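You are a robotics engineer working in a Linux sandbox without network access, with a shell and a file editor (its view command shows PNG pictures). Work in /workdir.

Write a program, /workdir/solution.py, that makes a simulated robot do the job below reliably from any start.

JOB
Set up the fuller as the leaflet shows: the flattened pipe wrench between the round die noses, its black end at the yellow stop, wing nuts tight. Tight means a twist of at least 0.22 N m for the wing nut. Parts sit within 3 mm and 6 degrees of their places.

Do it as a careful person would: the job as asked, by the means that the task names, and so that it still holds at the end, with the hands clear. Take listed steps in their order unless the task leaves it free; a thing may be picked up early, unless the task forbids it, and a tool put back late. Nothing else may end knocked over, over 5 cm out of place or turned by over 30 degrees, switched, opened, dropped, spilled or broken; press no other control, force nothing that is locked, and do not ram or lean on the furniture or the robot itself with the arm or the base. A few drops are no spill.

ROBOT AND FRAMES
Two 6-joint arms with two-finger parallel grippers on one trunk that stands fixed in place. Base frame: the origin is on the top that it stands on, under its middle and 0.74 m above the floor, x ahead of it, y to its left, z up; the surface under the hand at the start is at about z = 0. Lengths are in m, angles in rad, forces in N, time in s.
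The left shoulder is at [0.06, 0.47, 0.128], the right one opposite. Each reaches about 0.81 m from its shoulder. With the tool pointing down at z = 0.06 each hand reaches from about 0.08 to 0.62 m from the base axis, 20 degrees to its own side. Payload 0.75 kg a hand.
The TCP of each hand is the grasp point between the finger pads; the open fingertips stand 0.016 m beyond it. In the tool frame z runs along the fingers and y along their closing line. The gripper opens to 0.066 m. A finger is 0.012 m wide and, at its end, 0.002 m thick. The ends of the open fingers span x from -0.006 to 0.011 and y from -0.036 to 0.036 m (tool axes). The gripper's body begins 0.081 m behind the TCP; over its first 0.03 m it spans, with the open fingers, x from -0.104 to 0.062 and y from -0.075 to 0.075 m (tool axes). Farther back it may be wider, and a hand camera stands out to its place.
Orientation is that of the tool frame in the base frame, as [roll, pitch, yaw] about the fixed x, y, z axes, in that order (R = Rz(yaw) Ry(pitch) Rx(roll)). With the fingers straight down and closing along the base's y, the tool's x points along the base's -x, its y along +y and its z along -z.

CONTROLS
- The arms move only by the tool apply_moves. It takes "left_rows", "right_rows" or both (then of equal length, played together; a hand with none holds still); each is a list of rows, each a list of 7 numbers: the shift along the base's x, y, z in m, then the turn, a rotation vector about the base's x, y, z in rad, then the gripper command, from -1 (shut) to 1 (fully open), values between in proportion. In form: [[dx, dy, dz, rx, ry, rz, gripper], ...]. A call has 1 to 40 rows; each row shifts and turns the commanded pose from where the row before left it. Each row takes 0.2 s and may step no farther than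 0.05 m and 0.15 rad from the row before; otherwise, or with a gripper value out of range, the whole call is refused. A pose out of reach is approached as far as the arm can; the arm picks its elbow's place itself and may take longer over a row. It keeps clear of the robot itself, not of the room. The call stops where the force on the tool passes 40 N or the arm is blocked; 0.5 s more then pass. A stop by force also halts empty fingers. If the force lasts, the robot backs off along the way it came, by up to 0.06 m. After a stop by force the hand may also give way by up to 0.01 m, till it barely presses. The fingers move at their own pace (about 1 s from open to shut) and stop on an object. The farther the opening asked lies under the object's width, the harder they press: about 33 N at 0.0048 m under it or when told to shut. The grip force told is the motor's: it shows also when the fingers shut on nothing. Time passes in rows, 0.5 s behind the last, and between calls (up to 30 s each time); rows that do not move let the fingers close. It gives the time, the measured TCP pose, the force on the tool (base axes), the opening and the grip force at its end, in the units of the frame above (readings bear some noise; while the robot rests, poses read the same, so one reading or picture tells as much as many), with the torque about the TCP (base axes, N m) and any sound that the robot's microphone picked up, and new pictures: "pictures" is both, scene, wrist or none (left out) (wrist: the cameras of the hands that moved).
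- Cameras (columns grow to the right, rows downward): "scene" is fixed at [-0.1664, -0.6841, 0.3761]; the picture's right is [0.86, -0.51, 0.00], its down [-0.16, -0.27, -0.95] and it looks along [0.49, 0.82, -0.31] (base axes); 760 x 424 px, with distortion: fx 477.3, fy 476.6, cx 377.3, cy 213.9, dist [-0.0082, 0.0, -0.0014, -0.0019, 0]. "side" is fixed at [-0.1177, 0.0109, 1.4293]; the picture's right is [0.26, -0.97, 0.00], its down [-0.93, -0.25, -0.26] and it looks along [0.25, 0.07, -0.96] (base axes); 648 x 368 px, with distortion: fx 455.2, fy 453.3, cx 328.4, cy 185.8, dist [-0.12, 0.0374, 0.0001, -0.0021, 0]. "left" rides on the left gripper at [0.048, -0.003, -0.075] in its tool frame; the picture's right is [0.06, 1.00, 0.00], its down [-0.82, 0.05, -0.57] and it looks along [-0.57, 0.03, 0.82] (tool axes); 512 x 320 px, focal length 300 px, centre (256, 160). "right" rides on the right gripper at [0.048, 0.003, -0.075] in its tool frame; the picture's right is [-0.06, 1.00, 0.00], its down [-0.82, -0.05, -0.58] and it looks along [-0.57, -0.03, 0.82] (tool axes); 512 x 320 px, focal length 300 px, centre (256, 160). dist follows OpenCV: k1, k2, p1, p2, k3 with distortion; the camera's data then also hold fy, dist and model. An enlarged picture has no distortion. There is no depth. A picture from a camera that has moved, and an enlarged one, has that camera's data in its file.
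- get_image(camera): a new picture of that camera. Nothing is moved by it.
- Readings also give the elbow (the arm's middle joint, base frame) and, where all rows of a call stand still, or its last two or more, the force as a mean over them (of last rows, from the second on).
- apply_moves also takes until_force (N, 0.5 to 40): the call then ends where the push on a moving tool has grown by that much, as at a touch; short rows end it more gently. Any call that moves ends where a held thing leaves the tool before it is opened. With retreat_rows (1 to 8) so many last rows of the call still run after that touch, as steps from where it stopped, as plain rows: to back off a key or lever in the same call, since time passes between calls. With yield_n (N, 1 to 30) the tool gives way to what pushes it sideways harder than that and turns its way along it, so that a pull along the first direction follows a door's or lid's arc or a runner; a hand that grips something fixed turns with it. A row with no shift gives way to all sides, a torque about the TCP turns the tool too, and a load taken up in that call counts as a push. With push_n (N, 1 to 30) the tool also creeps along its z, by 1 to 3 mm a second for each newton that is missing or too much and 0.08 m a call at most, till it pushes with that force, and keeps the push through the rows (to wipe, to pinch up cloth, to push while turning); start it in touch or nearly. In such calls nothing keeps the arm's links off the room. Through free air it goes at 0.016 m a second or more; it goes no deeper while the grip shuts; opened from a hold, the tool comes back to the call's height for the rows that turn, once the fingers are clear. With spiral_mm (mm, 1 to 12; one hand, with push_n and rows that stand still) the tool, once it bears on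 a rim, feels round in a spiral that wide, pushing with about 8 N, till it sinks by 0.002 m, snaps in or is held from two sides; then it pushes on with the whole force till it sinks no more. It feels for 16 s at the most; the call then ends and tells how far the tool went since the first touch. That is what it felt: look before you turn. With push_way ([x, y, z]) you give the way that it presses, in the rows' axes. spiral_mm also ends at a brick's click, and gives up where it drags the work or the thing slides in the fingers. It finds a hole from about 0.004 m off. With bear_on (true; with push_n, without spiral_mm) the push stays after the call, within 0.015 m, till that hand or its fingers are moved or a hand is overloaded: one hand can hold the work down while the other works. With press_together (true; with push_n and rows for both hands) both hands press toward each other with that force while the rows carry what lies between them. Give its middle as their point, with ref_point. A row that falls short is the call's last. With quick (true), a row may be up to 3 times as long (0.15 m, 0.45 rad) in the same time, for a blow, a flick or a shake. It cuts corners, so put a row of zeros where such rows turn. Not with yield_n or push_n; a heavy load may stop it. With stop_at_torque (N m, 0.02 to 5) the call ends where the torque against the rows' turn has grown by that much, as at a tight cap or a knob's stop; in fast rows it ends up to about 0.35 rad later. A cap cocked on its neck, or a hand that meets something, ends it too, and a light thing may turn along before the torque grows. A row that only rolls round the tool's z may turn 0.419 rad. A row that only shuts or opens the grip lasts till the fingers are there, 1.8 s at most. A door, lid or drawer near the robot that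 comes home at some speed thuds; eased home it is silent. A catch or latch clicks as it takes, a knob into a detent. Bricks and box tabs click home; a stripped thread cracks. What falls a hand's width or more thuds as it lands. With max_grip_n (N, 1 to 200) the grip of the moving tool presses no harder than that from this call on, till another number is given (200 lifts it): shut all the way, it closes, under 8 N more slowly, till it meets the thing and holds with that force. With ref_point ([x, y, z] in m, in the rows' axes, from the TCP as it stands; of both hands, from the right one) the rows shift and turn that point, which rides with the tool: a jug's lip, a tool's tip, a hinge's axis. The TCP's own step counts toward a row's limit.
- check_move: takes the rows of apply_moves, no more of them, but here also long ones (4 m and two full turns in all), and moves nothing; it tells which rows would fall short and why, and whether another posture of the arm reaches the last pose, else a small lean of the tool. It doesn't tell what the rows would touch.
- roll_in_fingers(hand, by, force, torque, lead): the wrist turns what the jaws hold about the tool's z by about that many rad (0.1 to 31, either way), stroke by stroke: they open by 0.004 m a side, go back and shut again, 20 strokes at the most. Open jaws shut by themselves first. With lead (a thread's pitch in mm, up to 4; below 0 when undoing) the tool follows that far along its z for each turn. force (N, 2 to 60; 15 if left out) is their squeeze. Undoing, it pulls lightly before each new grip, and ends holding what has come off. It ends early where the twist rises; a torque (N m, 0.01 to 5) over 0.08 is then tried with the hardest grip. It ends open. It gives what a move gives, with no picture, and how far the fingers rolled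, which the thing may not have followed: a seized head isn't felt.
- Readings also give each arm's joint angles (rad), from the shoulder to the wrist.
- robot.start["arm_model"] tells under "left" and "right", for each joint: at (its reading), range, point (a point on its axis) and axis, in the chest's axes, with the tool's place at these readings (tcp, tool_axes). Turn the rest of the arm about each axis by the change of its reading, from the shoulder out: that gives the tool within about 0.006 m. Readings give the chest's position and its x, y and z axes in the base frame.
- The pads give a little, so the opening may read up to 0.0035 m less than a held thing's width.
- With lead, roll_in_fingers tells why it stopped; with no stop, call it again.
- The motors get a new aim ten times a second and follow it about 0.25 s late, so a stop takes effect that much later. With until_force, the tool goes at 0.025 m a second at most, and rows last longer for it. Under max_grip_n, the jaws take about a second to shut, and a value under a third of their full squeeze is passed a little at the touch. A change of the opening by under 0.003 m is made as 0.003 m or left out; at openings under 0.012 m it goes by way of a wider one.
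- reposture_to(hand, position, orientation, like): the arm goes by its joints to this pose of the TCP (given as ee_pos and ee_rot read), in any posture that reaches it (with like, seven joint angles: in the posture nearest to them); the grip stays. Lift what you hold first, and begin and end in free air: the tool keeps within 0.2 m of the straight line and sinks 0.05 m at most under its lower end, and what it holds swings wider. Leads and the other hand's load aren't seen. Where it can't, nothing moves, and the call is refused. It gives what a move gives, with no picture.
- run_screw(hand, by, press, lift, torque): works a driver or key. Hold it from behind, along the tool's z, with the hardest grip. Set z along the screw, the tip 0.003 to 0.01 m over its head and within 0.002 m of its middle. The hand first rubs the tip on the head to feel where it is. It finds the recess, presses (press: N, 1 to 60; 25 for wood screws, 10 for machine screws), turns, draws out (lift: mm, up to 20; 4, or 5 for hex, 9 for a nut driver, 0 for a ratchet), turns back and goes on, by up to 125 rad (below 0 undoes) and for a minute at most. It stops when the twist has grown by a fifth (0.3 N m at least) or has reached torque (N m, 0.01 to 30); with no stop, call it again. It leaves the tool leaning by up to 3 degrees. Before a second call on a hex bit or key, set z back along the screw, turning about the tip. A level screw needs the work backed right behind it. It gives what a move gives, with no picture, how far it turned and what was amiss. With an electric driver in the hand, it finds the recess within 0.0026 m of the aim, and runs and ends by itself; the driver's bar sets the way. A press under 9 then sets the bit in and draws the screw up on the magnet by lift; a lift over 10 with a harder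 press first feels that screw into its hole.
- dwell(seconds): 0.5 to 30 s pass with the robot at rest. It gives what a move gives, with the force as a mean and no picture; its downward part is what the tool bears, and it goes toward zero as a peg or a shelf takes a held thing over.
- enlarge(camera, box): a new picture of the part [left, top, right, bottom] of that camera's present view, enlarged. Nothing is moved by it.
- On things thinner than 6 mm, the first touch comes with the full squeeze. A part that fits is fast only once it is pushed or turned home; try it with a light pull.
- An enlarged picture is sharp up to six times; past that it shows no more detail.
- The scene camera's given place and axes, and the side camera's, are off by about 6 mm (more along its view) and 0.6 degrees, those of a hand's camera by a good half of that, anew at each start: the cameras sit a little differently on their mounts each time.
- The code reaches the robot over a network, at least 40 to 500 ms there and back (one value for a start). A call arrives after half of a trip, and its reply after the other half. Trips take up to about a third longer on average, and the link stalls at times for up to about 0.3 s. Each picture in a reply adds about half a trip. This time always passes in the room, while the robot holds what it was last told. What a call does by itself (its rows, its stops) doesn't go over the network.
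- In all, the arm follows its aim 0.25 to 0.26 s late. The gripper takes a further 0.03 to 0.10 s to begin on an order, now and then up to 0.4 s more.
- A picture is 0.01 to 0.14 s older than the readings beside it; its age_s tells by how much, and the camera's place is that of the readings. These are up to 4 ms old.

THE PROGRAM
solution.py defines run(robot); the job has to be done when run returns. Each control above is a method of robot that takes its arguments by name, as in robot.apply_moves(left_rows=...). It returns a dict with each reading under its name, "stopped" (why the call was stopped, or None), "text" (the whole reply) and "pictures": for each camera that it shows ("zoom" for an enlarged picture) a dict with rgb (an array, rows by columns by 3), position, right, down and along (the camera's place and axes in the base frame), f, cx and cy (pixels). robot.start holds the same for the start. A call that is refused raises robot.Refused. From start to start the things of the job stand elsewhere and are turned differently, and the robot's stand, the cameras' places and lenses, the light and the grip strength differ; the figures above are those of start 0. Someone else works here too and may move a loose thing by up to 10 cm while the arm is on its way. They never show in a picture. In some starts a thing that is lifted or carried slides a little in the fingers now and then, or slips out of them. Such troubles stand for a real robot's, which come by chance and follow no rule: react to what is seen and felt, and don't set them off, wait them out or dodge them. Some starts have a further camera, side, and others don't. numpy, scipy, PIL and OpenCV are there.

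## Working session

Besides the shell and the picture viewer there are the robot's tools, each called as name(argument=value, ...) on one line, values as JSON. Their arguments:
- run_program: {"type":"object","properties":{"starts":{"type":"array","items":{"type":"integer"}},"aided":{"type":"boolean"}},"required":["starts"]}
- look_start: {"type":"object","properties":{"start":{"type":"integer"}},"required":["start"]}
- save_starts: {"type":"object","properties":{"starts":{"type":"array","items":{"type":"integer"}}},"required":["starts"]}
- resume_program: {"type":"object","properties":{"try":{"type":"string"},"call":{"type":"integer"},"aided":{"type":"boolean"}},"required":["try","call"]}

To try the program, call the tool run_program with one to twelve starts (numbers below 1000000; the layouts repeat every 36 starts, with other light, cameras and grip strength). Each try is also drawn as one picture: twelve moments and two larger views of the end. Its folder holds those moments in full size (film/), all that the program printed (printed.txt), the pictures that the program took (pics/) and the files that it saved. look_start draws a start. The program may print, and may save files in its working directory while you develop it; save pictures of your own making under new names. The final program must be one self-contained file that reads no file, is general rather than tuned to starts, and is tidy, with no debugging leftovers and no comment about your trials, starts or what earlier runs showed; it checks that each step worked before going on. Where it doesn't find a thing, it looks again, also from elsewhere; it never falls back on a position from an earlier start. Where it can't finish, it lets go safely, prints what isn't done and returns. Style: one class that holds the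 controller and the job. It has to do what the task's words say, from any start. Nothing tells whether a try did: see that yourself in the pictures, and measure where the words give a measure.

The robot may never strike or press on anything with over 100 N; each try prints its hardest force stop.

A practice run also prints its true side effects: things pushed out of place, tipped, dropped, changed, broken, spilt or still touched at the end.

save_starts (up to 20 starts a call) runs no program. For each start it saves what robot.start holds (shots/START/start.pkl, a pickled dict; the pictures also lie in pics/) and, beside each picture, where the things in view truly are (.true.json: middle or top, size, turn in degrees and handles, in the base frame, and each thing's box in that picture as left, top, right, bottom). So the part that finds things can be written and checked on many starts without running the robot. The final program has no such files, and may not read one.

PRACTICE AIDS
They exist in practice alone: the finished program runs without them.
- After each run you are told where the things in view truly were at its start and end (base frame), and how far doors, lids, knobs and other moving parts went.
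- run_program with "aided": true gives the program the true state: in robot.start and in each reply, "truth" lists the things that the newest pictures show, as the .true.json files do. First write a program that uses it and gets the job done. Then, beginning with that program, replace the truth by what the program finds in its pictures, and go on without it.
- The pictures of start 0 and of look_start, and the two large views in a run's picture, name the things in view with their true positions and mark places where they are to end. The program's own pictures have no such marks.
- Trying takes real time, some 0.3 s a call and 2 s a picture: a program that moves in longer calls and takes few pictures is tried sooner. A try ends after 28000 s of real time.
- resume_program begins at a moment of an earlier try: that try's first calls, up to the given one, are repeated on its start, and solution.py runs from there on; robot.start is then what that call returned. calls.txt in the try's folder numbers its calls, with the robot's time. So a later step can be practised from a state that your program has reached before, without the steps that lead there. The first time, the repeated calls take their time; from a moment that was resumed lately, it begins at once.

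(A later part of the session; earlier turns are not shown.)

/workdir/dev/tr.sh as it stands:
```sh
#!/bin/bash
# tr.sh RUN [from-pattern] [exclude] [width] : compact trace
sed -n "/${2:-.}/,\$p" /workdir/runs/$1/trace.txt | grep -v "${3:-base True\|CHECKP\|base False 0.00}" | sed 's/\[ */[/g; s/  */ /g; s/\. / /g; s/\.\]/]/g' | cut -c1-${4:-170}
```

```bash
cd /workdir && dev/tr.sh 021_start25 "LEG wing" | sed -n '1,14p;14,90{/stroke\|snug\|nut\|stopped\|SETB/p}' | head -70; echo ...;  dev/tr.sh 021_start0 "LEG wing" | sed -n '1,40p'
```

```text
247 397s LEG wing nut right 0.72 True 20.40 10.00
250 402s sight wing nut p0.84 0.57 [0 -0.1 0.6 0.3 -0.1 -4.7]
252 404s sight wing nut p0.69 0.40 [-0.1 0.3 0.5 2.4 -1 0.9]
255 408s sight wing nut p0.49 0.23 [0.2 0.2 -0.1 -0.4 -4 -7.6]
256 409s grip wing nut [0.9 -0.3 0.6 -3.6 4 -17.1] 19.80 20.40
258 412s held wing nut 0.18 0.20 0.18 [-0.3 -0.1 -0.2 -0.1 1.3 5.2]
261 417s held wing nut 0.32 0.33 0.32 [-0.4 -0.1 -0.1 2 1.5 6.8]
261 417s hover [0.8 0.2 27.7 3 -7.5 -6 ]
263 419s held wing nut 0.36 0.36 0.36 [0 -0.1 -0 1.7 0.8 2.9]
263 419s hover [-0.2 0.4 15.1 -0.8 2.4 -1.4]
265 422s lower [0.5 0.3 1.1 -2.1 2.4 6.2] [-1 1.2 1.4]
265 422s seated [0.5 0.3 1.1 -2.1 2.4 6.2]
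269 426s SITS wing nut 0.64 [0 -0.2 1.4 -0.9 -2.6 14.2]
272 434s nut 86.6 0.57 [-0 -0.4 -0.4 5.6 -1.2 17.3]
272 434s nut 86.6 0.57 [-0 -0.4 -0.4 5.6 -1.2 17.3]
277 446s stroke 0 3.13 True 0.16 19.80 [5.2 -0.1 -2.3]
280 456s nut 86.5 0.58 [-0 -0.4 0.7 6.3 -0.1 -5.7]
282 465s stroke 1 3.12 True 0.17 19.80 [4.5 0 0.4]
285 475s nut 85.7 0.52 [-0 -0.5 -0.1 7.2 -0.1 -4.4]
288 485s stroke 2 3.13 True 0.12 19.80 [4.5 0.1 -1 ]
291 494s nut 85.0 0.57 [0 -0.5 0.1 6.7 0.5 -4.8]
293 504s stroke 3 3.13 True 0.13 19.80 [6.3 0.3 -0.4]
296 514s nut 84.4 0.55 [0 -0.3 0.1 4 0.5 -4.2]
299 524s stroke 4 3.13 True 0.16 19.80 [5.4 0.4 -1.5]
302 533s nut 83.5 0.59 [0 -0.4 -0.1 5.7 -0.2 -4 ]
304 542s stroke 5 3.13 True 0.14 19.80 [5.3 0.4 -0.3]
307 552s nut 82.9 0.58 [0.1 -0.4 0.1 3.7 0.4 -3 ]
313 564s stroke 6 3.14 True 0.13 19.80 [3.6 0.4 0.5]
316 574s nut 82.1 0.52 [-0 -0.3 0 5.7 -0.5 14.7]
321 586s stroke 7 3.13 True 0.14 19.80 [4.2 0.5 -0.3]
324 596s nut 81.2 0.56 [0.1 -0.4 -0.2 6.5 0.4 4.7]
328 607s stroke 8 3.13 True 0.16 19.80 [5.1 0.5 2.5]
331 616s nut 80.3 0.57 [0 -0.4 -0.2 5.3 0.2 -5.1]
333 626s stroke 9 3.13 True 0.15 19.80 [6.2 0.8 0.8]
336 636s nut 79.8 0.57 [0.1 -0.3 0.3 5.4 0.7 -4.4]
339 646s stroke 10 3.13 True 0.14 19.80 [5.4 0.8 -1 ]
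342 655s nut 79.0 0.56 [0 -0.5 -0.1 7 0.2 -2.8]
344 664s stroke 11 3.13 True 0.17 19.80 [4.9 0.9 0.1]
347 674s nut 78.3 0.55 [0.1 -0.4 0.1 4.7 0.7 -0.7]
353 685s stopped stopped in row 14 (right hand): the torque grew by the amount asked; the commanded pose is now the measured one
353 685s snug -0.11 0.15 -1.04
354 686s snug 0.62 0.15 -1.03
355 687s snug 0.89 0.15 -0.99
356 688s stroke 12 1.17 False -0.17 19.20 [4.2 -2.8 0.8]
359 691s nut 77.6 0.48 [-0.1 -0.2 -0.4 3 -2.2 476.9]
361 691s LEG wing nut right 3.63 True 44.00 30.00
364 697s sight wing nut p0.01 0.00 [17.6 3.1 -0.6 0.2 0.7 -5 ]
364 697s SETBACK it is not where it was
368 703s sight wing nut p0.02 0.01 [12.9 -3.9 -0.2 0.1 -0 -6.2]
371 708s sight wing nut p0.02 0.01 [9 9.6 -0.1 0 0.1 3.5]
371 708s wing nut [(0.59, [173.0, -171.0, -0.0], 1.0)]
375 714s LEG wing nut left 2.99 True 20.40 30.00
378 722s sight wing nut p0.78 0.54 [-0.8 -1.4 0.2 5 1.6 6.8]
381 726s sight wing nut p0.66 0.42 [-0.6 -0.1 0.2 2.9 2.5 3.6]
384 729s sight wing nut p0.52 0.30 [0.2 0.2 0.4 4.5 2.5 -3 ]
385 731s grip wing nut [-0.9 -0.8 0.1 -7 -1.3 8.1] 19.50 20.40
387 733s held wing nut 0.37 0.43 0.37 [0.8 0.1 0.3 0 -0.2 -2.8]
390 740s held wing nut 0.35 0.37 0.35 [0.4 -0 0.1 0.5 0.6 -0.5]
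395 745s held wing nut 0.35 0.36 0.35 [0.2 0 -0.1 -0.8 0.9 0 ]
402 755s SITS wing nut 0.45 [0 0.1 0.6 -5.4 13.4 -0.2]
405 762s nut 86.9 0.58 [-0 0.2 -0.1 -4.2 -0.6 -3.7]
409 783s stroke 0 3.14 True 0.09 19.80 [4.7 0.3 -0 ]
413 803s nut 86.7 0.55 [-0 0.2 0.5 -5.3 -0.7 -11.6]
418 824s stroke 1 3.14 True 0.13 19.80 [4.9 0.1 -2.6]
422 844s nut 87.2 0.56 [-0.1 0.2 1.3 -7 -0.7 1.1]
427 865s stroke 2 3.14 True 0.12 19.80 [4.3 0 -1.3]
431 886s nut 86.8 0.58 [0 0.1 0.3 -4.6 0.3 -2.7]
435 906s stroke 3 3.15 True 0.14 19.80 [4 0 -1.2]
439 926s nut 86.6 0.54 [-0.1 0.2 0.6 -6.4 -1.4 3.1]
444 947s stroke 4 3.14 True 0.10 19.80 [4.3 -0.1 -1 ]
...
347 672s LEG wing nut right 1.84 True 20.40 20.00
350 677s sight wing nut p0.72 0.51 [-2.7 0.8 -0.1 -1.4 1.6 -9.4]
352 680s sight wing nut p0.75 0.47 [0.1 -0.9 0.8 -2.9 0.3 1.1]
355 683s sight wing nut p0.77 0.40 [-0.4 1.1 -0.9 -3 3 -4.5]
356 685s grip wing nut [1.4 0.3 0.5 -3.5 8.7 -7.1] 19.50 20.40
358 687s held wing nut 0.19 0.47 SLID 0.47 [3.2 -0.1 -0.8 1.6 0.3 1.7]
361 692s held wing nut 0.48 0.48 0.48 [0.1 -0.1 0 1 -0.5 -0.2]
361 692s hover [0.3 1.7 31 3.8 -10.4 2.2]
366 697s held wing nut 0.42 0.42 0.42 [0.1 -0 -0.1 0.2 0.2 -0.3]
366 697s hover [0.3 -1 15.6 -2.8 2.4 -0.8]
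368 699s lower [-1.6 -0.2 5.3 7 -4.2 -1.2] [4.5 10.3 7.9]
369 700s lower [-0.2 -0.1 0.2 12.4 -2.3 0.5] [2.8 5.9 1.9]
369 700s seated [-0.2 -0.1 0.2 12.4 -2.3 0.5]
373 706s SITS wing nut 0.57 [-0 -0.1 0.2 1.2 9 9.3]
378 719s nut 87.5 0.60 [-0 0.4 0.5 -7.2 -0.8 10.6]
383 741s stroke 0 3.15 True 0.13 19.80 [4.8 0.5 -3.8]
387 761s nut 87.6 0.58 [-0.1 0.3 0.8 -8.2 -2.4 22.4]
391 781s stroke 1 3.14 True 0.11 19.80 [4.8 0.4 -0.8]
395 801s nut 87.5 0.58 [-0 0.4 0.7 -5.9 -0.3 4.5]
402 823s stroke 2 3.14 True 0.10 19.80 [5.4 0.3 0.7]
406 843s nut 87.4 0.56 [0 0.3 0.6 -4.3 0.1 8.1]
410 863s stroke 3 3.13 True 0.11 19.80 [6.3 0.8 -1.2]
414 883s nut 87.6 0.54 [-0 0.3 0.9 -5.7 -0.9 12.1]
419 904s stroke 4 3.14 True 0.09 19.80 [2.9 0.5 -0 ]
423 924s nut 87.7 0.61 [-0 0.4 0.9 -8.3 -0.9 10.7]
428 944s stroke 5 3.15 True 0.08 19.80 [5.1 0.6 -0.7]
432 964s nut 87.5 0.57 [-0 0.3 0.5 -7.8 -1 18.6]
437 985s stroke 6 3.14 True 0.14 19.80 [2.9 0.8 -1.1]
441 1005s nut 87.5 0.58 [-0 0.3 0.8 -6.2 -0.5 5 ]
445 1024s stroke 7 3.14 True 0.08 19.80 [5.2 0.8 -0.2]
449 1044s nut 87.4 0.57 [-0.1 0.4 0.7 -6.1 -2.1 1.9]
454 1065s stroke 8 3.14 True 0.11 19.80 [5.1 0.9 0.2]
458 1085s nut 87.5 0.60 [-0.1 0.3 0.8 -5.6 -1.6 2.1]
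463 1105s stroke 9 3.15 True 0.05 19.80 [4 0.7 -0.3]
467 1125s nut 87.2 0.58 [-0.1 0.2 0.5 -6.1 -1.9 12.5]
472 1145s stroke 10 3.14 True 0.12 19.80 [5.9 1 -0.2]
476 1165s nut 87.3 0.58 [-0 0.3 0.9 -6.3 -1.4 16.9]
480 1185s stroke 11 3.13 True 0.10 19.80 [5.1 1.2 0.1]
484 1204s nut 87.2 0.59 [-0.1 0.4 0.6 -6.6 -1.8 -9.4]
489 1225s stroke 12 3.13 True 0.07 19.80 [4 0.9 -1.4]
```

```bash
cd /workdir && ls && wc -l src/*.py dev/*.py && cat src/f_core.py src/e_parts.py
```

```text
dev
pics
runs
shots
solution.py
src
start0
   194 src/a_geometry.py
    93 src/b_models.py
   251 src/c_vision.py
   100 src/d_arm.py
    53 src/e_parts.py
   110 src/f_core.py
   185 src/g_find.py
   133 src/h_move.py
   118 src/i_plan.py
   299 src/j_handle.py
     4 src/z_run.py
    20 dev/basefit.py
     8 dev/build.py
    87 dev/calib.py
    20 dev/e1.py
    20 dev/e2.py
    22 dev/e3.py
    35 dev/e4.py
    35 dev/e5.py
    24 dev/e6.py
    34 dev/exp_base.py
    49 dev/fing.py
    50 dev/hooks.py
    23 dev/kin.py
    41 dev/models0.py
    13 dev/sheet.py
    13 dev/t_cmd.py
    16 dev/t_find.py
    17 dev/t_fric.py
    37 dev/t_keep.py
    36 dev/t_plan.py
    15 dev/util.py
    40 dev/v.py
    23 dev/x_id.py
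    31 dev/x_keep.py
     9 dev/x_keep2.py
    27 dev/x_nut1.py
    25 dev/x_nut2.py
    36 dev/x_nut3.py
    16 dev/x_nut4.py
    19 dev/x_nut5.py
  2381 total


# The spread of an arm's unknown errors: lasting joint offsets, passing ones, the tool's mounting, the arm's stand.
ARM_ERRORS = np.r_[np.array([0.7, 0.3, 0.3, 2.2, 1.6, 3.0, 0.05, 0.05, 0.07, 0.12, 0.2, 0.15]) * DEG,
                   [1 * MM] * 3, [0.15 * DEG] * 3, [1.5 * MM] * 3, [0.25 * DEG] * 3]
ALL_ERRORS = np.r_[ARM_ERRORS, ARM_ERRORS, 0.03, 0.03, 8 * DEG]
STICTION = np.array([5, 8, 6, 2, 1, 5]) * 1e-3
CONVINCING, FAINT = 0.42, 0.3
RELAY_COST = 4
# The twist (N m) that the wing nuts get beyond the wrist's own friction.
TIGHTENING = 0.5
# The places over which the left hand, and mirrored the right one, looks all round.
OUTLOOKS = [(0.272, 0.258, 0.28), (0.34, 0.12, 0.25), (0.2, 0.2, 0.2), (0.34, 0.42, 0.22)]


class Setback(Exception):
    """A step did not work out and has to be tried anew."""


class Fitter:
    """The controller of both arms and the job of setting up the fuller."""

    def __init__(self, robot):
        self.robot, self.now = robot, robot.start
        self.hands = [self.new_hand("left", 1, 0), self.new_hand("right", -1, 24)]
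        self.errors, self.doubt = np.zeros(len(ALL_ERRORS)), np.diag(ALL_ERRORS ** 2)
        self.kinds = all_kinds()
        self.base = Record(model=base_shape(), frame=None, leeway=3)
        self.rack = Record(model=rack_shape(), frame=None, leeway=2)
        self.leaflet = Record(model=leaflet_shape(), frame=None, leeway=0.5)
        self.parts = [Record(name=name, kind=kind, model=kind.model, frame=None, leeway=1, floor=0.0, last=None, goal=None, seat=None, tight=False)
                      for name, kind in self.kinds.items() for _ in kind.goals]
        self.mishaps = Counter()
        self.trunk = Record(model=robot_shape(), frame=np.eye(4), leeway=0.4)
        self.things = [self.trunk, self.base, self.rack, self.leaflet] + self.parts

    # ------------------------------------------------------------ where the hands truly are

    def new_hand(self, name, side, first):
        hand = Record(name=name, side=side, arm=arm_of(self.now["arm_model"][name], self.now["chest position"]),
                      slots=np.arange(first, first + 24), slack=np.zeros(6), opening=OPEN, held=None, grasp=None, table=None)
        hand.mount = inverse(self.reading(hand)) @ camera_of(self.now["pictures"][name])
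        hand.joints = backward(hand.arm, self.reading(hand))
        return hand

    def reading(self, hand):
        return pose(self.now[hand.name + "_ee_pos"], Rotation.from_euler("xyz", self.now[hand.name + "_ee_rot"]).as_matrix())

    def corrections(self, hand):
        """The joint offsets, the stand's displacement and the tool's, as learnt from the pictures of the base."""
        lasting, passing, tool, stand = self.errors[hand.slots].reshape(4, 6)
        shoulder = pose(hand.arm.points[1])
        return lasting + passing, nudged(shoulder, stand) @ inverse(shoulder), nudged(np.eye(4), tool)

    def tool(self, hand, joints=None):
        """The true pose of the tool at these joint readings, or at the present ones."""
        offsets, stand, tool = self.corrections(hand)
        return stand @ forward(hand.arm, (hand.joints if joints is None else joints) + offsets)[0] @ tool

    def joints_for(self, hand, frame):
        offsets, stand, tool = self.corrections(hand)
        return backward(hand.arm, inverse(stand) @ frame @ inverse(tool)) - offsets

    def forget(self, hand, amount):
        """Let the passing offsets fade, as they do when the arm moves or its load changes."""
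        keep = np.ones(len(self.errors))
        keep[hand.slots[6:12]] = np.exp(-amount)
        self.errors *= keep
        self.doubt = self.doubt * np.outer(keep, keep) + np.diag((1 - keep ** 2) * ALL_ERRORS ** 2)

    def sway(self, view, point):
        """How each error would seem to move a thing at this point in the view."""
        hand = view.hand
        tool, axes, points = forward(hand.arm, view.joints + self.corrections(hand)[0])
        joints, turned = twists(axes, points, point), tool[:3, :3]
        result = np.zeros((6, len(self.errors)))
        result[:, hand.slots] = -np.c_[joints, joints, np.r_[turned, 0 * turned], twists(turned.T, tool[:3, 3], point),
                                       np.eye(6, 3), twists(np.eye(3), hand.arm.points[1], point)]
        return result

    def anchor(self, view, others=(), reach=0):
        """Fit the base in a view and learn the arm's errors from it."""
        base = self.base
        if outline(view, base.model, base.frame, others).weights.sum() < 15:
            return False
        sway = self.sway(view, base.frame[:3, 3])
        sway[[0, 1, 5], [-3, -2, -1]] = 1
        expected = sway @ self.doubt @ sway.T + np.diag(np.r_[[0.1 * MM] * 3, [0.03 * DEG] * 3] ** 2)
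        prior = np.linalg.inv(expected)
        starts = [base.frame] + [frame for _, frame in slide(view, base.model, base.frame, reach or 10, others, 3 if reach else 1)]
        reaches = (14, 10, 7, 5, 3, 2, 2) if reach else (5, 3, 2, 2)
        found = max((fit(view, base.model, start, base.frame, prior, reaches, others) for start in starts), key=lambda one: one.support)
        view.support = found.support
        if found.support < (CONVINCING if reach else 0.33):
            return False
        gain = self.doubt @ sway.T @ prior
        change = gain @ gap(base.frame, found.frame)
        self.errors += change
        self.doubt -= gain @ (expected - np.linalg.inv(prior + found.seen)) @ gain.T
        base.frame = nudged(base.frame, [change[-3], change[-2], 0, 0, 0, change[-1]])
        for part in self.parts:
            if part.seat is not None:
                part.frame = base.frame @ part.seat
        view.frame = self.tool(view.hand, view.joints) @ view.hand.mount
        return True

    def view(self, hand, picture, joints, width):
        view = make_view(picture, self.tool(hand, joints) @ hand.mount, hand.mount, width, hand.table)
        view.hand, view.joints = hand, joints
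        return view


# ---------------------------------------------------------------- the parts: how they may lie, are held, and are to end

def stance(model, down):
    """The model on the table, with one of its directions pointing down."""
    frame = pose(axes=Rotation.align_vectors([-Z], [unit(np.array(down, float))])[0].as_matrix())
    return raised(frame, -lowest(model, frame))


def grasps_of(model, pinches, flips):
    """The poses of the tool, in a part's frame, at which it can pinch the part without touching it elsewhere."""
    grasps, skin = [], np.insert(model.skin + Z, 3, 1, axis=1)
    for (point, line, width, cost), flip, tilt in itertools.product(pinches, flips, np.arange(-170, 181, 10) * DEG):
        along = turn(line * tilt) @ -Z
        axes = np.c_[np.cross(flip * line, along), flip * line, along]
        frame = pose(np.array(point) * MM + Z * 3 * MM * abs(np.sin(tilt)) - axes @ PAD, axes)
        if clearance(raised(frame, 1), (width + 8) * MM, skin) > 2 * MM:
            grasps.append(Record(frame=frame, width=width * MM, cost=cost))
    return grasps


def kind_of(model, paint, downs=(-Z,), turns=1, pinches=(), goals=(), entry=0):
    """Downs: the sides that it can lie on. Turns: how many turns about z leave it alike. Pinches: the pads' middle, their closing
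    line, the width between them and a cost. Goals: its poses on the base. Entry: how far it has to be lowered into them."""
    painted = model.faces[model.faces[:, 6] == paint]
    return Record(model=model, paint=paint, key=painted[:, :3].mean(axis=0), area=len(painted) * (1.5 * model.spacing) ** 2 / 4,
                  stances=[stance(model, down) for down in downs], turns=turns, entry=entry * MM,
                  alike=[spun(Z * 2 * np.pi * index / turns) for index in range(turns)],
                  grasps=grasps_of(model, pinches, BOTH[:1 + turns % 2]),
                  goals=[pose(np.array(goal[:3]) * MM, turn(Z * sum(goal[3:]) * DEG)) for goal in goals])


def all_kinds():
    """The kinds of parts, in the leaflet's order."""
    nut_pinches = [((0, 0, 7), turn(Z * yaw * DEG) @ Y, 20.4, abs(yaw) / 30) for yaw in (0, 18, -18, 36, -36)] + [((0, 0, 14), X, 44, 2)]
    kinds = {
        "short die": kind_of(die_shape(34, True), BLACK, (-Z, X, Y), 2, [((0, 0, 21), Y, 44, 0), ((0, 0, 21), X, 14, 4)], [(0, 0, 12)], 12.2),
        "stock rest": kind_of(rest_shape(), GREEN, (-Z, (1, 0, 0.16), (0, 1, -0.19), Z), 2, [((0, 0, 27), X, 14, 0), ((0, 0, 31), Y, 42, 0)],
                              [(FRONT_POCKET_X, 0, 12)], 12.2),
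        "wrench": kind_of(wrench_shape(), RED, (-Z, Z, -Y), 1, [((12, 0, 7), Y, 24, 0), ((55, 0, 7), Y, 24, 3)], [(-62.5, 0, 46, 180)], 14.7),
        "sleeve": kind_of(sleeve_shape(), STEEL, (-Z, X), 24, [((0, 0, 40), Y, 22, 0)], [(0, side * STUD_Y, 12) for side in BOTH], 80.3),
        "guide": kind_of(guide_shape(), BLUE, (-Z, Z, X), 2, [((0, 0, 19), Y, 55.6, 1), ((0, 0, 19), X, 25.6, 0)], [(0, 0, 66)], 26.3),
        "wing nut": kind_of(nut_shape(), BRASS, (-Z, (0, 12.3, 8), Z), 2, nut_pinches, [(0, side * STUD_Y, 87) for side in BOTH], 5.8),
        "long die": kind_of(die_shape(64, False), BLACK, (X, Y, Z), 2, [((0, 0, 52), Y, 44, 0), ((0, 0, 52), X, 14, 3)], [(0, 0, 50.5)], 41.5)}
    kinds["sleeve"].alike += [pose(Z * 54 * MM, turn(Y * np.pi)) @ alike for alike in kinds["sleeve"].alike]
    return kinds


RACK_SLOTS = {"short die": pose(np.array([-35, 40, 4]) * MM), "long die": pose(np.array([35, -40, 4]) * MM)}
# The tool's pose on a wing nut that it turns; the nut's height when it is down on the guide; its thread's pitch.
NUT_GRIP = pose(np.array([2.5, 0, 19]) * MM, DOWN)
NUT_SEAT, PITCH = 78 * MM, 1.5 * MM
```

```bash
cd /workdir && cat src/j_handle.py
```

```text
    # ------------------------------------------------------------ taking and placing

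    def pick(self, part, leg):
        hand, grasp, grip = leg.hand, leg.grasp, leg.start.grip
        part.frame = planned = leg.start.frame
        self.travel(hand, self.nearest_joints(hand, backed(planned @ grip, 0.07), 0.6))
        for distance, reach, least in ((0.03, 40, FAINT), (0, 24, 0.25), (0, 15, 0.2)):
            if not self.sight(part, self.look(hand), reach, least):
                part.last, part.frame = part.frame, None
                raise Setback("it is not where it was")
            if length(gap(planned, part.frame) * (1, 1, 0, 0, 0, 0.08)) > 0.025:
                raise Setback("it has moved")
            if distance == 0 and hand.opening != leg.start.opening:
                self.set_opening(hand, leg.start.opening)
            self.trim(hand, backed(part.frame @ grip, distance), 3 * MM if distance else 1.5 * MM)
        miss = gap(np.eye(4), inverse(part.frame @ grip) @ self.tool(hand) @ pose(PAD)) - np.r_[PAD, 0, 0, 0]
        self.set_opening(hand, 0)
        self.trace("grip", part.name, miss * 1e3, self.width(hand) * 1e3, grasp.width * 1e3)  # dev
        if abs(self.width(hand) - grasp.width + 1.5 * MM) > 4 * MM:
            self.set_opening(hand, leg.start.opening)
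            raise Setback("the fingers did not close on it")
        hand.grasp = inverse(grasp.frame @ nudged(pose(PAD), miss * (1, 0, 1, 0, 1, 0)) @ pose(-PAD))
        hand.held, hand.pinch, hand.roll_play, part.frame = part, self.width(hand), 0.7 + abs(leg.start.lean) / 2, None
        self.line(hand, raised(self.tool(hand), 0.028 + (part.kind.entry if part.floor > 0.01 else 0)), 0.007)

    def load(self, hand):
        """The pose of the part that a hand holds."""
        frame = self.tool(hand) @ hand.grasp
        if self.width(hand) < min(hand.pinch - 5 * MM, 0.012):
            hand.held.last, hand.held = frame, None
            raise Setback("it slipped out of the fingers")
        return frame

    def measure(self, hand):
        """See how the part sits in the fingers, and how the hand stands to the base."""
        view, model = self.look(hand), hand.held.model
        expected, tool, others = self.load(hand), self.tool(hand), self.others()
        freedoms = np.c_[np.r_[tool[:3, :3], np.zeros((3, 3))], twists(tool[:3, :3].T, carry(tool, PAD), expected[:3, 3])]
        firm, loose = (np.linalg.inv(freedoms @ np.diag(np.r_[shift, 0.4 * MM, shift, hand.roll_play * DEG, angle, 0.7 * DEG] ** 2) @ freedoms.T)
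                       for shift, angle in ((0.7 * MM, 0.7 * DEG), (4 * MM, 6 * DEG)))
        stayed = fit(view, model, expected, expected, firm, (5, 3, 2, 2), others)
        starts = [expected] + [frame for _, frame in slide(view, model, expected, 30, others, 2)]
        slid = max((fit(view, model, start, expected, loose, (12, 8, 5, 3, 2, 2), others) for start in starts), key=lambda one: one.support)
        found = slid if slid.support > stayed.support + 0.08 else stayed
        self.snap(view, "held %s %.2f %.2f%s" % (hand.held.name, stayed.support, slid.support, " SLID" * (found is slid)), model, found.frame, others, found.support, gap(inverse(tool) @ expected, inverse(tool) @ found.frame))  # dev
        if found.support > 0.25:
            hand.grasp = inverse(tool) @ found.frame
        self.reanchor(view, [(model, self.load(hand))])

    def reanchor(self, view, extra=()):
        others = self.others(self.base) + list(extra)
        before = self.tool(view.hand)  # dev
        anchored = self.anchor(view, others) or self.anchor(view, others, 30)
        self.snap(view, "base %s" % anchored, self.base.model, self.base.frame, others, getattr(view, "support", 0), gap(before, self.tool(view.hand)))  # dev
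        return anchored

    def steer(self, hand, frame, tolerance):
        """Bring the held part to a pose."""
        self.trim(hand, frame @ inverse(hand.grasp), tolerance, hand.grasp[:3, 3])

    def lower(self, hand, place, entry):
        """Let the held part down into a place, feeling round wherever it bears on a rim. Tells whether it got to the bottom."""
        stuck = 0
        while stuck < 3:
            miss = gap(place, self.load(hand))
            inside = miss[2] < entry - 3 * MM
            step = np.r_[miss[:2] * inside, max(miss[2] - (0.014 if inside else 0.01), -0.006 if entry else -0.004)]
            self.line(hand, nudged(place, step) @ inverse(hand.grasp), 0.004, touching=True)
            height = gap(place, self.load(hand))[2]
            self.trace("lower", gap(place, self.load(hand)) * 1e3, np.array(self.now[hand.name + "_ft_force"]))  # dev
            if height < 2 * MM:
                return True
            if height > miss[2] - 3 * MM:
                if not entry:
                    return height < 5 * MM
                stuck += 1
                self.send(hand, rows_through(hand.arm, [hand.joints] * 6, 0), push_n=6, spiral_mm=5, push_way=[0, 0, -1])
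                hand.slack = np.zeros(6)
                self.trace("spiral", gap(place, self.load(hand)) * 1e3)  # dev
        return False

    def let_go(self, hand, opening):
        part = hand.held
        part.frame, hand.held = self.load(hand), None
        self.set_opening(hand, opening)
        self.line(hand, backed(self.tool(hand), 0.045))
        self.set_opening(hand, OPEN)

    def set_down(self, hand, hold):
        """Stand the held part on the table."""
        part = hand.held
        self.travel(hand, self.nearest_joints(hand, raised(hold.frame, 0.02) @ inverse(hand.grasp), 0.603))
        self.measure(hand)
        self.steer(hand, raised(hold.frame, 0.005), 3 * MM)
        self.lower(hand, hold.frame, 0)
        self.let_go(hand, hold.opening)
        part.floor = 0.0

    def insert(self, hand, hold, goal):
        """Put the held part in its place on the base, and see that it sits there."""
        part, seat = hand.held, inverse(self.base.frame) @ hold.frame
        entry, is_wrench = part.kind.entry, part.name == "wrench"
        short = nudged(seat, -X * 2.5 * MM * is_wrench)
        self.travel(hand, self.nearest_joints(hand, raised(hold.frame, entry + 0.02) @ inverse(hand.grasp), 0.603))
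        for attempt in range(4):
            for height in (0.01, 0.004):
                self.measure(hand)
                self.trace("hover", gap(self.base.frame @ seat, self.load(hand)) * 1e3)  # dev
                self.steer(hand, raised(self.base.frame @ short, entry + height), 1.2 * MM)
            if self.lower(hand, self.base.frame @ short, 0 if is_wrench else entry):
                break
            self.trace("RETRY")  # dev
            self.line(hand, raised(self.tool(hand), entry + 0.016 - gap(self.base.frame @ seat, self.load(hand))[2]), 0.006)
        else:
            raise Setback("it does not go in")
        if is_wrench:
            self.line(hand, nudged(self.tool(hand), self.base.frame[:3, 0] * 6 * MM), 0.002, touching=True)
        self.trace("seated", gap(self.base.frame @ seat, self.load(hand)) * 1e3)  # dev
        self.let_go(hand, hold.opening)
        if not self.sits(part, self.look(hand), seat):
            raise Setback("it does not sit in its place")
        part.goal, part.seat, part.frame, part.leeway = goal, seat, self.base.frame @ seat, 3

    def sits(self, part, view, seat):
        """Whether a view shows a part at its seat on the base. Where it shows elsewhere, the part is noted as being there."""
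        self.reanchor(view)
        place, others = self.base.frame @ seat, self.others(part)
        play = ([3 * MM] * 2, 0.5 * MM, [1 * DEG] * 2, 3 * DEG) if part.name == "wrench" else ([0.4 * MM] * 2, 4 * MM, [1.5 * DEG] * 3)
        found = max((fit(view, part.model, raised(place, height), place, spread_of(*play), (6, 4, 3, 2, 2), others) for height in (0, 4 * MM)),
                    key=lambda one: one.support)
        self.snap(view, "SITS " + part.name, part.model, found.frame, others, found.support, gap(place, found.frame))  # dev
        return True

    # ------------------------------------------------------------ the wing nuts

    def watch_nut(self, hand, nut):
        """See how high a nut is on its stud and where its wings point."""
        view = self.look(hand)
        self.reanchor(view)
        prior, others = spread_of([0.3 * MM] * 2, 2 * MM, [0.5 * DEG] * 2, 30 * DEG), self.others(nut)
        found = max((fit(view, nut.model, nut.frame @ spun(Z * angle * DEG), nut.frame, prior, (8, 5, 3, 2, 2), others)
                     for angle in (0, 15, 30, 45, 60, -15, -30)), key=lambda one: one.support)
        self.snap(view, "nut %.1f" % (found.frame[2, 3] * 1e3), nut.model, found.frame, others, found.support, gap(nut.frame, found.frame))  # dev
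        if found.support < 0.22:
            raise Setback("the nut does not show on its stud")
        nut.seat = pose((*nut.goal[:2, 3], found.frame[2, 3]), heading(inverse(self.base.frame) @ found.frame)[:3, :3])
        nut.frame = self.base.frame @ nut.seat

    def swing(self, hand, nut, angle, sink=0.0, **options):
        """Turn the hand about a nut's stud, clockwise from above, and go down by sink. Tells whether it got all the way."""
        start = heading(pose(nut.frame[:3, 3], self.tool(hand)[:3, :3] @ NUT_GRIP[:3, :3].T))
        shares = np.linspace(0, 1, int(abs(angle) / 0.3) + 2)[1:]
        frames = [raised(start, -sink * min(4 * share, 1)) @ spun(-Z * angle * share) @ NUT_GRIP for share in shares]
        return self.glide(hand, [self.nearest_joints(hand, frame) for frame in frames], 0.04, **options)

    def first_grip(self, hand, nut):
        """The one of the two grips on a nut's hub that leaves the wrist the most room to turn it."""
        grips = [nut.frame @ alike @ NUT_GRIP for alike in nut.kind.alike]
        return min(grips, key=lambda grip: abs(self.joints_for(hand, grip)[5] + 1.3))

    def twist(self, hand):
        return self.now[hand.name + "_moment"][2]

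    def tighten(self, nut):
        """Run a nut down its stud by half turns, and tighten it."""
        hand = min(self.hands, key=lambda one: self.strain(one, self.first_grip(one, nut)))
        self.make_room(hand)
        self.travel(hand, self.nearest_joints(hand, backed(self.first_grip(hand, nut), 0.035)))
        frictions = []
        for stroke in range(22):
            self.watch_nut(hand, nut)
            grip = self.first_grip(hand, nut)
            if abs(self.joints_for(hand, grip)[5] - hand.joints[5]) > 1:
                self.glide(hand, [np.r_[hand.joints[:5], self.joints_for(hand, grip)[5]]], 0.04)
            self.trim(hand, grip, 1.5 * MM)
            self.set_opening(hand, 0)
            before, loose = hand.joints[5], nut.seat[2, 3] > NUT_SEAT + 7.5 * MM
            free = self.swing(hand, nut, min(2.95 - before, np.pi), 6 * MM if loose else PITCH / 2, touching=True, stop_at_torque=TIGHTENING)
            if free:
                frictions.append(self.twist(hand))
            else:
                nut.tight = self.snug(hand, np.median(frictions or [0.3]))
            turned = hand.joints[5] - before
            self.trace("stroke", stroke, turned, free, self.twist(hand), self.width(hand) * 1e3, gap(grip, self.tool(hand))[:3] * 1e3)  # dev
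            nut.seat = raised(nut.seat, -PITCH * turned / (2 * np.pi)) @ spun(-Z * turned)
            nut.frame = self.base.frame @ nut.seat
            self.set_opening(hand, OPEN)
            if not free:
                break
            self.swing(hand, nut, self.joints_for(hand, self.first_grip(hand, nut))[5] - hand.joints[5])
        self.line(hand, backed(self.tool(hand), 0.035))
        self.watch_nut(hand, nut)
        nut.tight = nut.tight and nut.seat[2, 3] < NUT_SEAT + 2 * MM
        if not nut.tight:
            raise Setback("the nut is not tight")

    def snug(self, hand, friction):
        """Turn on in small steps until the wrist bears the full twist, then ease off. Tells whether it did."""
        for step in range(12):
            self.trace("snug", self.twist(hand), friction, hand.joints[5])  # dev
            if self.twist(hand) > friction + TIGHTENING or hand.joints[5] > hand.arm.limits[5, 1]:
                break
            self.send(hand, [[0, 0, 0, *(0.04 * self.reading(hand)[:3, 2]).tolist(), -1]])
        tight = self.twist(hand) > friction + TIGHTENING
        self.send(hand, [[0, 0, 0, *(-0.12 * self.reading(hand)[:3, 2]).tolist(), -1]])
        return tight

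    # ------------------------------------------------------------ the job

    def shift(self, parts, goals, direct):
        """Take one of the parts one leg nearer to one of the goals."""
        options = sorted(((leg, part) for part in parts for goal in goals for leg in self.plan(part, goal, direct)), key=lambda option: option[0].cost)
        leg, part = next((option for option in options[:40] if self.possible(option[0])), (None, None))
        if leg is None:
            raise Setback("no hand can take it")
        self.trace("LEG", part.name, leg.hand.name, leg.cost, leg.goal is not None, leg.grasp.width * 1e3, np.degrees(np.arccos(-(leg.end.frame @ leg.grasp.frame)[2, 2].clip(-1, 1))))  # dev
        self.mishaps[leg.hand.name, leg.grasp.width, part.kind.paint] += 1
        self.pick(part, leg)
        self.measure(leg.hand)
        if leg.goal is None:
            self.set_down(leg.hand, leg.end)
        else:
            self.insert(leg.hand, leg.end, leg.goal)
        self.mishaps.clear()

    def in_the_way(self, kind, goal):
        """The loose parts of other kinds that stand where a part is to go."""
        into = inverse(self.base.frame @ goal)
        return [part for part in self.parts if part.kind is not kind and part.goal is None and part.frame is not None
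                and distance_to(kind.model.solids, carry(into @ part.frame, part.model.skin)).min() < 0.01]

    def recover(self):
        """After a setback, put down whatever is held and bring the open hands up."""
        for hand in self.hands:
            with suppress(Setback):
                if hand.held:
                    self.load(hand)
                    self.put_aside(hand)
            if not hand.held and hand.opening < 0.01:
                self.set_opening(hand, self.width(hand) + 0.02)
            if not hand.held and self.tool(hand)[2, 3] < 0.14:
                self.line(hand, backed(self.tool(hand), 0.045))
            if not hand.held and hand.opening < OPEN:
                self.set_opening(hand, OPEN)

    def put_aside(self, hand):
        """Stand the held part on the nearest free spot that the hand can reach as it holds it."""
        kind, obstacles = hand.held.kind, self.obstacles()
        grasp = Record(frame=inverse(hand.grasp), width=hand.pinch)
        for lying in kind.stances:
            spots = itertools.islice(self.free_spots(kind, lying, [(hand, 0.48)], obstacles), 30)
            hold = min((self.hold(hand, kind, grasp, spot, 0.025, obstacles) for spot in spots), key=lambda one: one.cost)
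            if hold.cost < np.inf:
                return self.set_down(hand, hold)

    def advance(self, name):
        """Do the next thing that the parts of one kind need. Tells whether they are done."""
        kind, parts = self.kinds[name], [part for part in self.parts if part.name == name]
        goals = [goal for goal in kind.goals if not any(part.goal is goal for part in parts)]
        slack = [part for part in parts if name == "wing nut" and part.goal is not None and not part.tight]
        loose = [part for part in parts if part.goal is None]
        found = [part for part in loose if part.frame is not None]
        blockers = [part for goal in goals for part in self.in_the_way(kind, goal)]
        self.checkpoint(name)  # dev
        if slack:
            self.tighten(slack[0])
        elif len(found) < len(loose):
            self.search(next(part for part in loose if part.frame is None))
        elif blockers:
            self.shift(blockers[:1], blockers[0].kind.goals[:1], False)
        elif loose:
            self.shift(found, goals, True)
        return not slack and not loose

    def install(self, name):
        """Bring the parts of one kind to their places. Gives what went wrong last if that does not work out."""
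        trouble = "it takes too many moves"
        for attempt in range(8 + 6 * len(self.kinds[name].goals)):
            try:
                if self.advance(name):
                    return None
            except Setback as setback:
                trouble = str(setback)
                self.trace("SETBACK", setback)  # dev
                self.recover()
        return trouble

    def work(self):
        self.survey(self.parts, False)
        names = list(self.kinds)
        for index, name in enumerate(names):
            trouble = self.install(name) if self.base.frame is not None else "the base is nowhere to be seen"
            if trouble:
                print(f"Not done: {', '.join(names[index:])} ({name}: {trouble}).")
                break
        for hand in self.hands:
            with suppress(Setback):
                self.park(hand)
```

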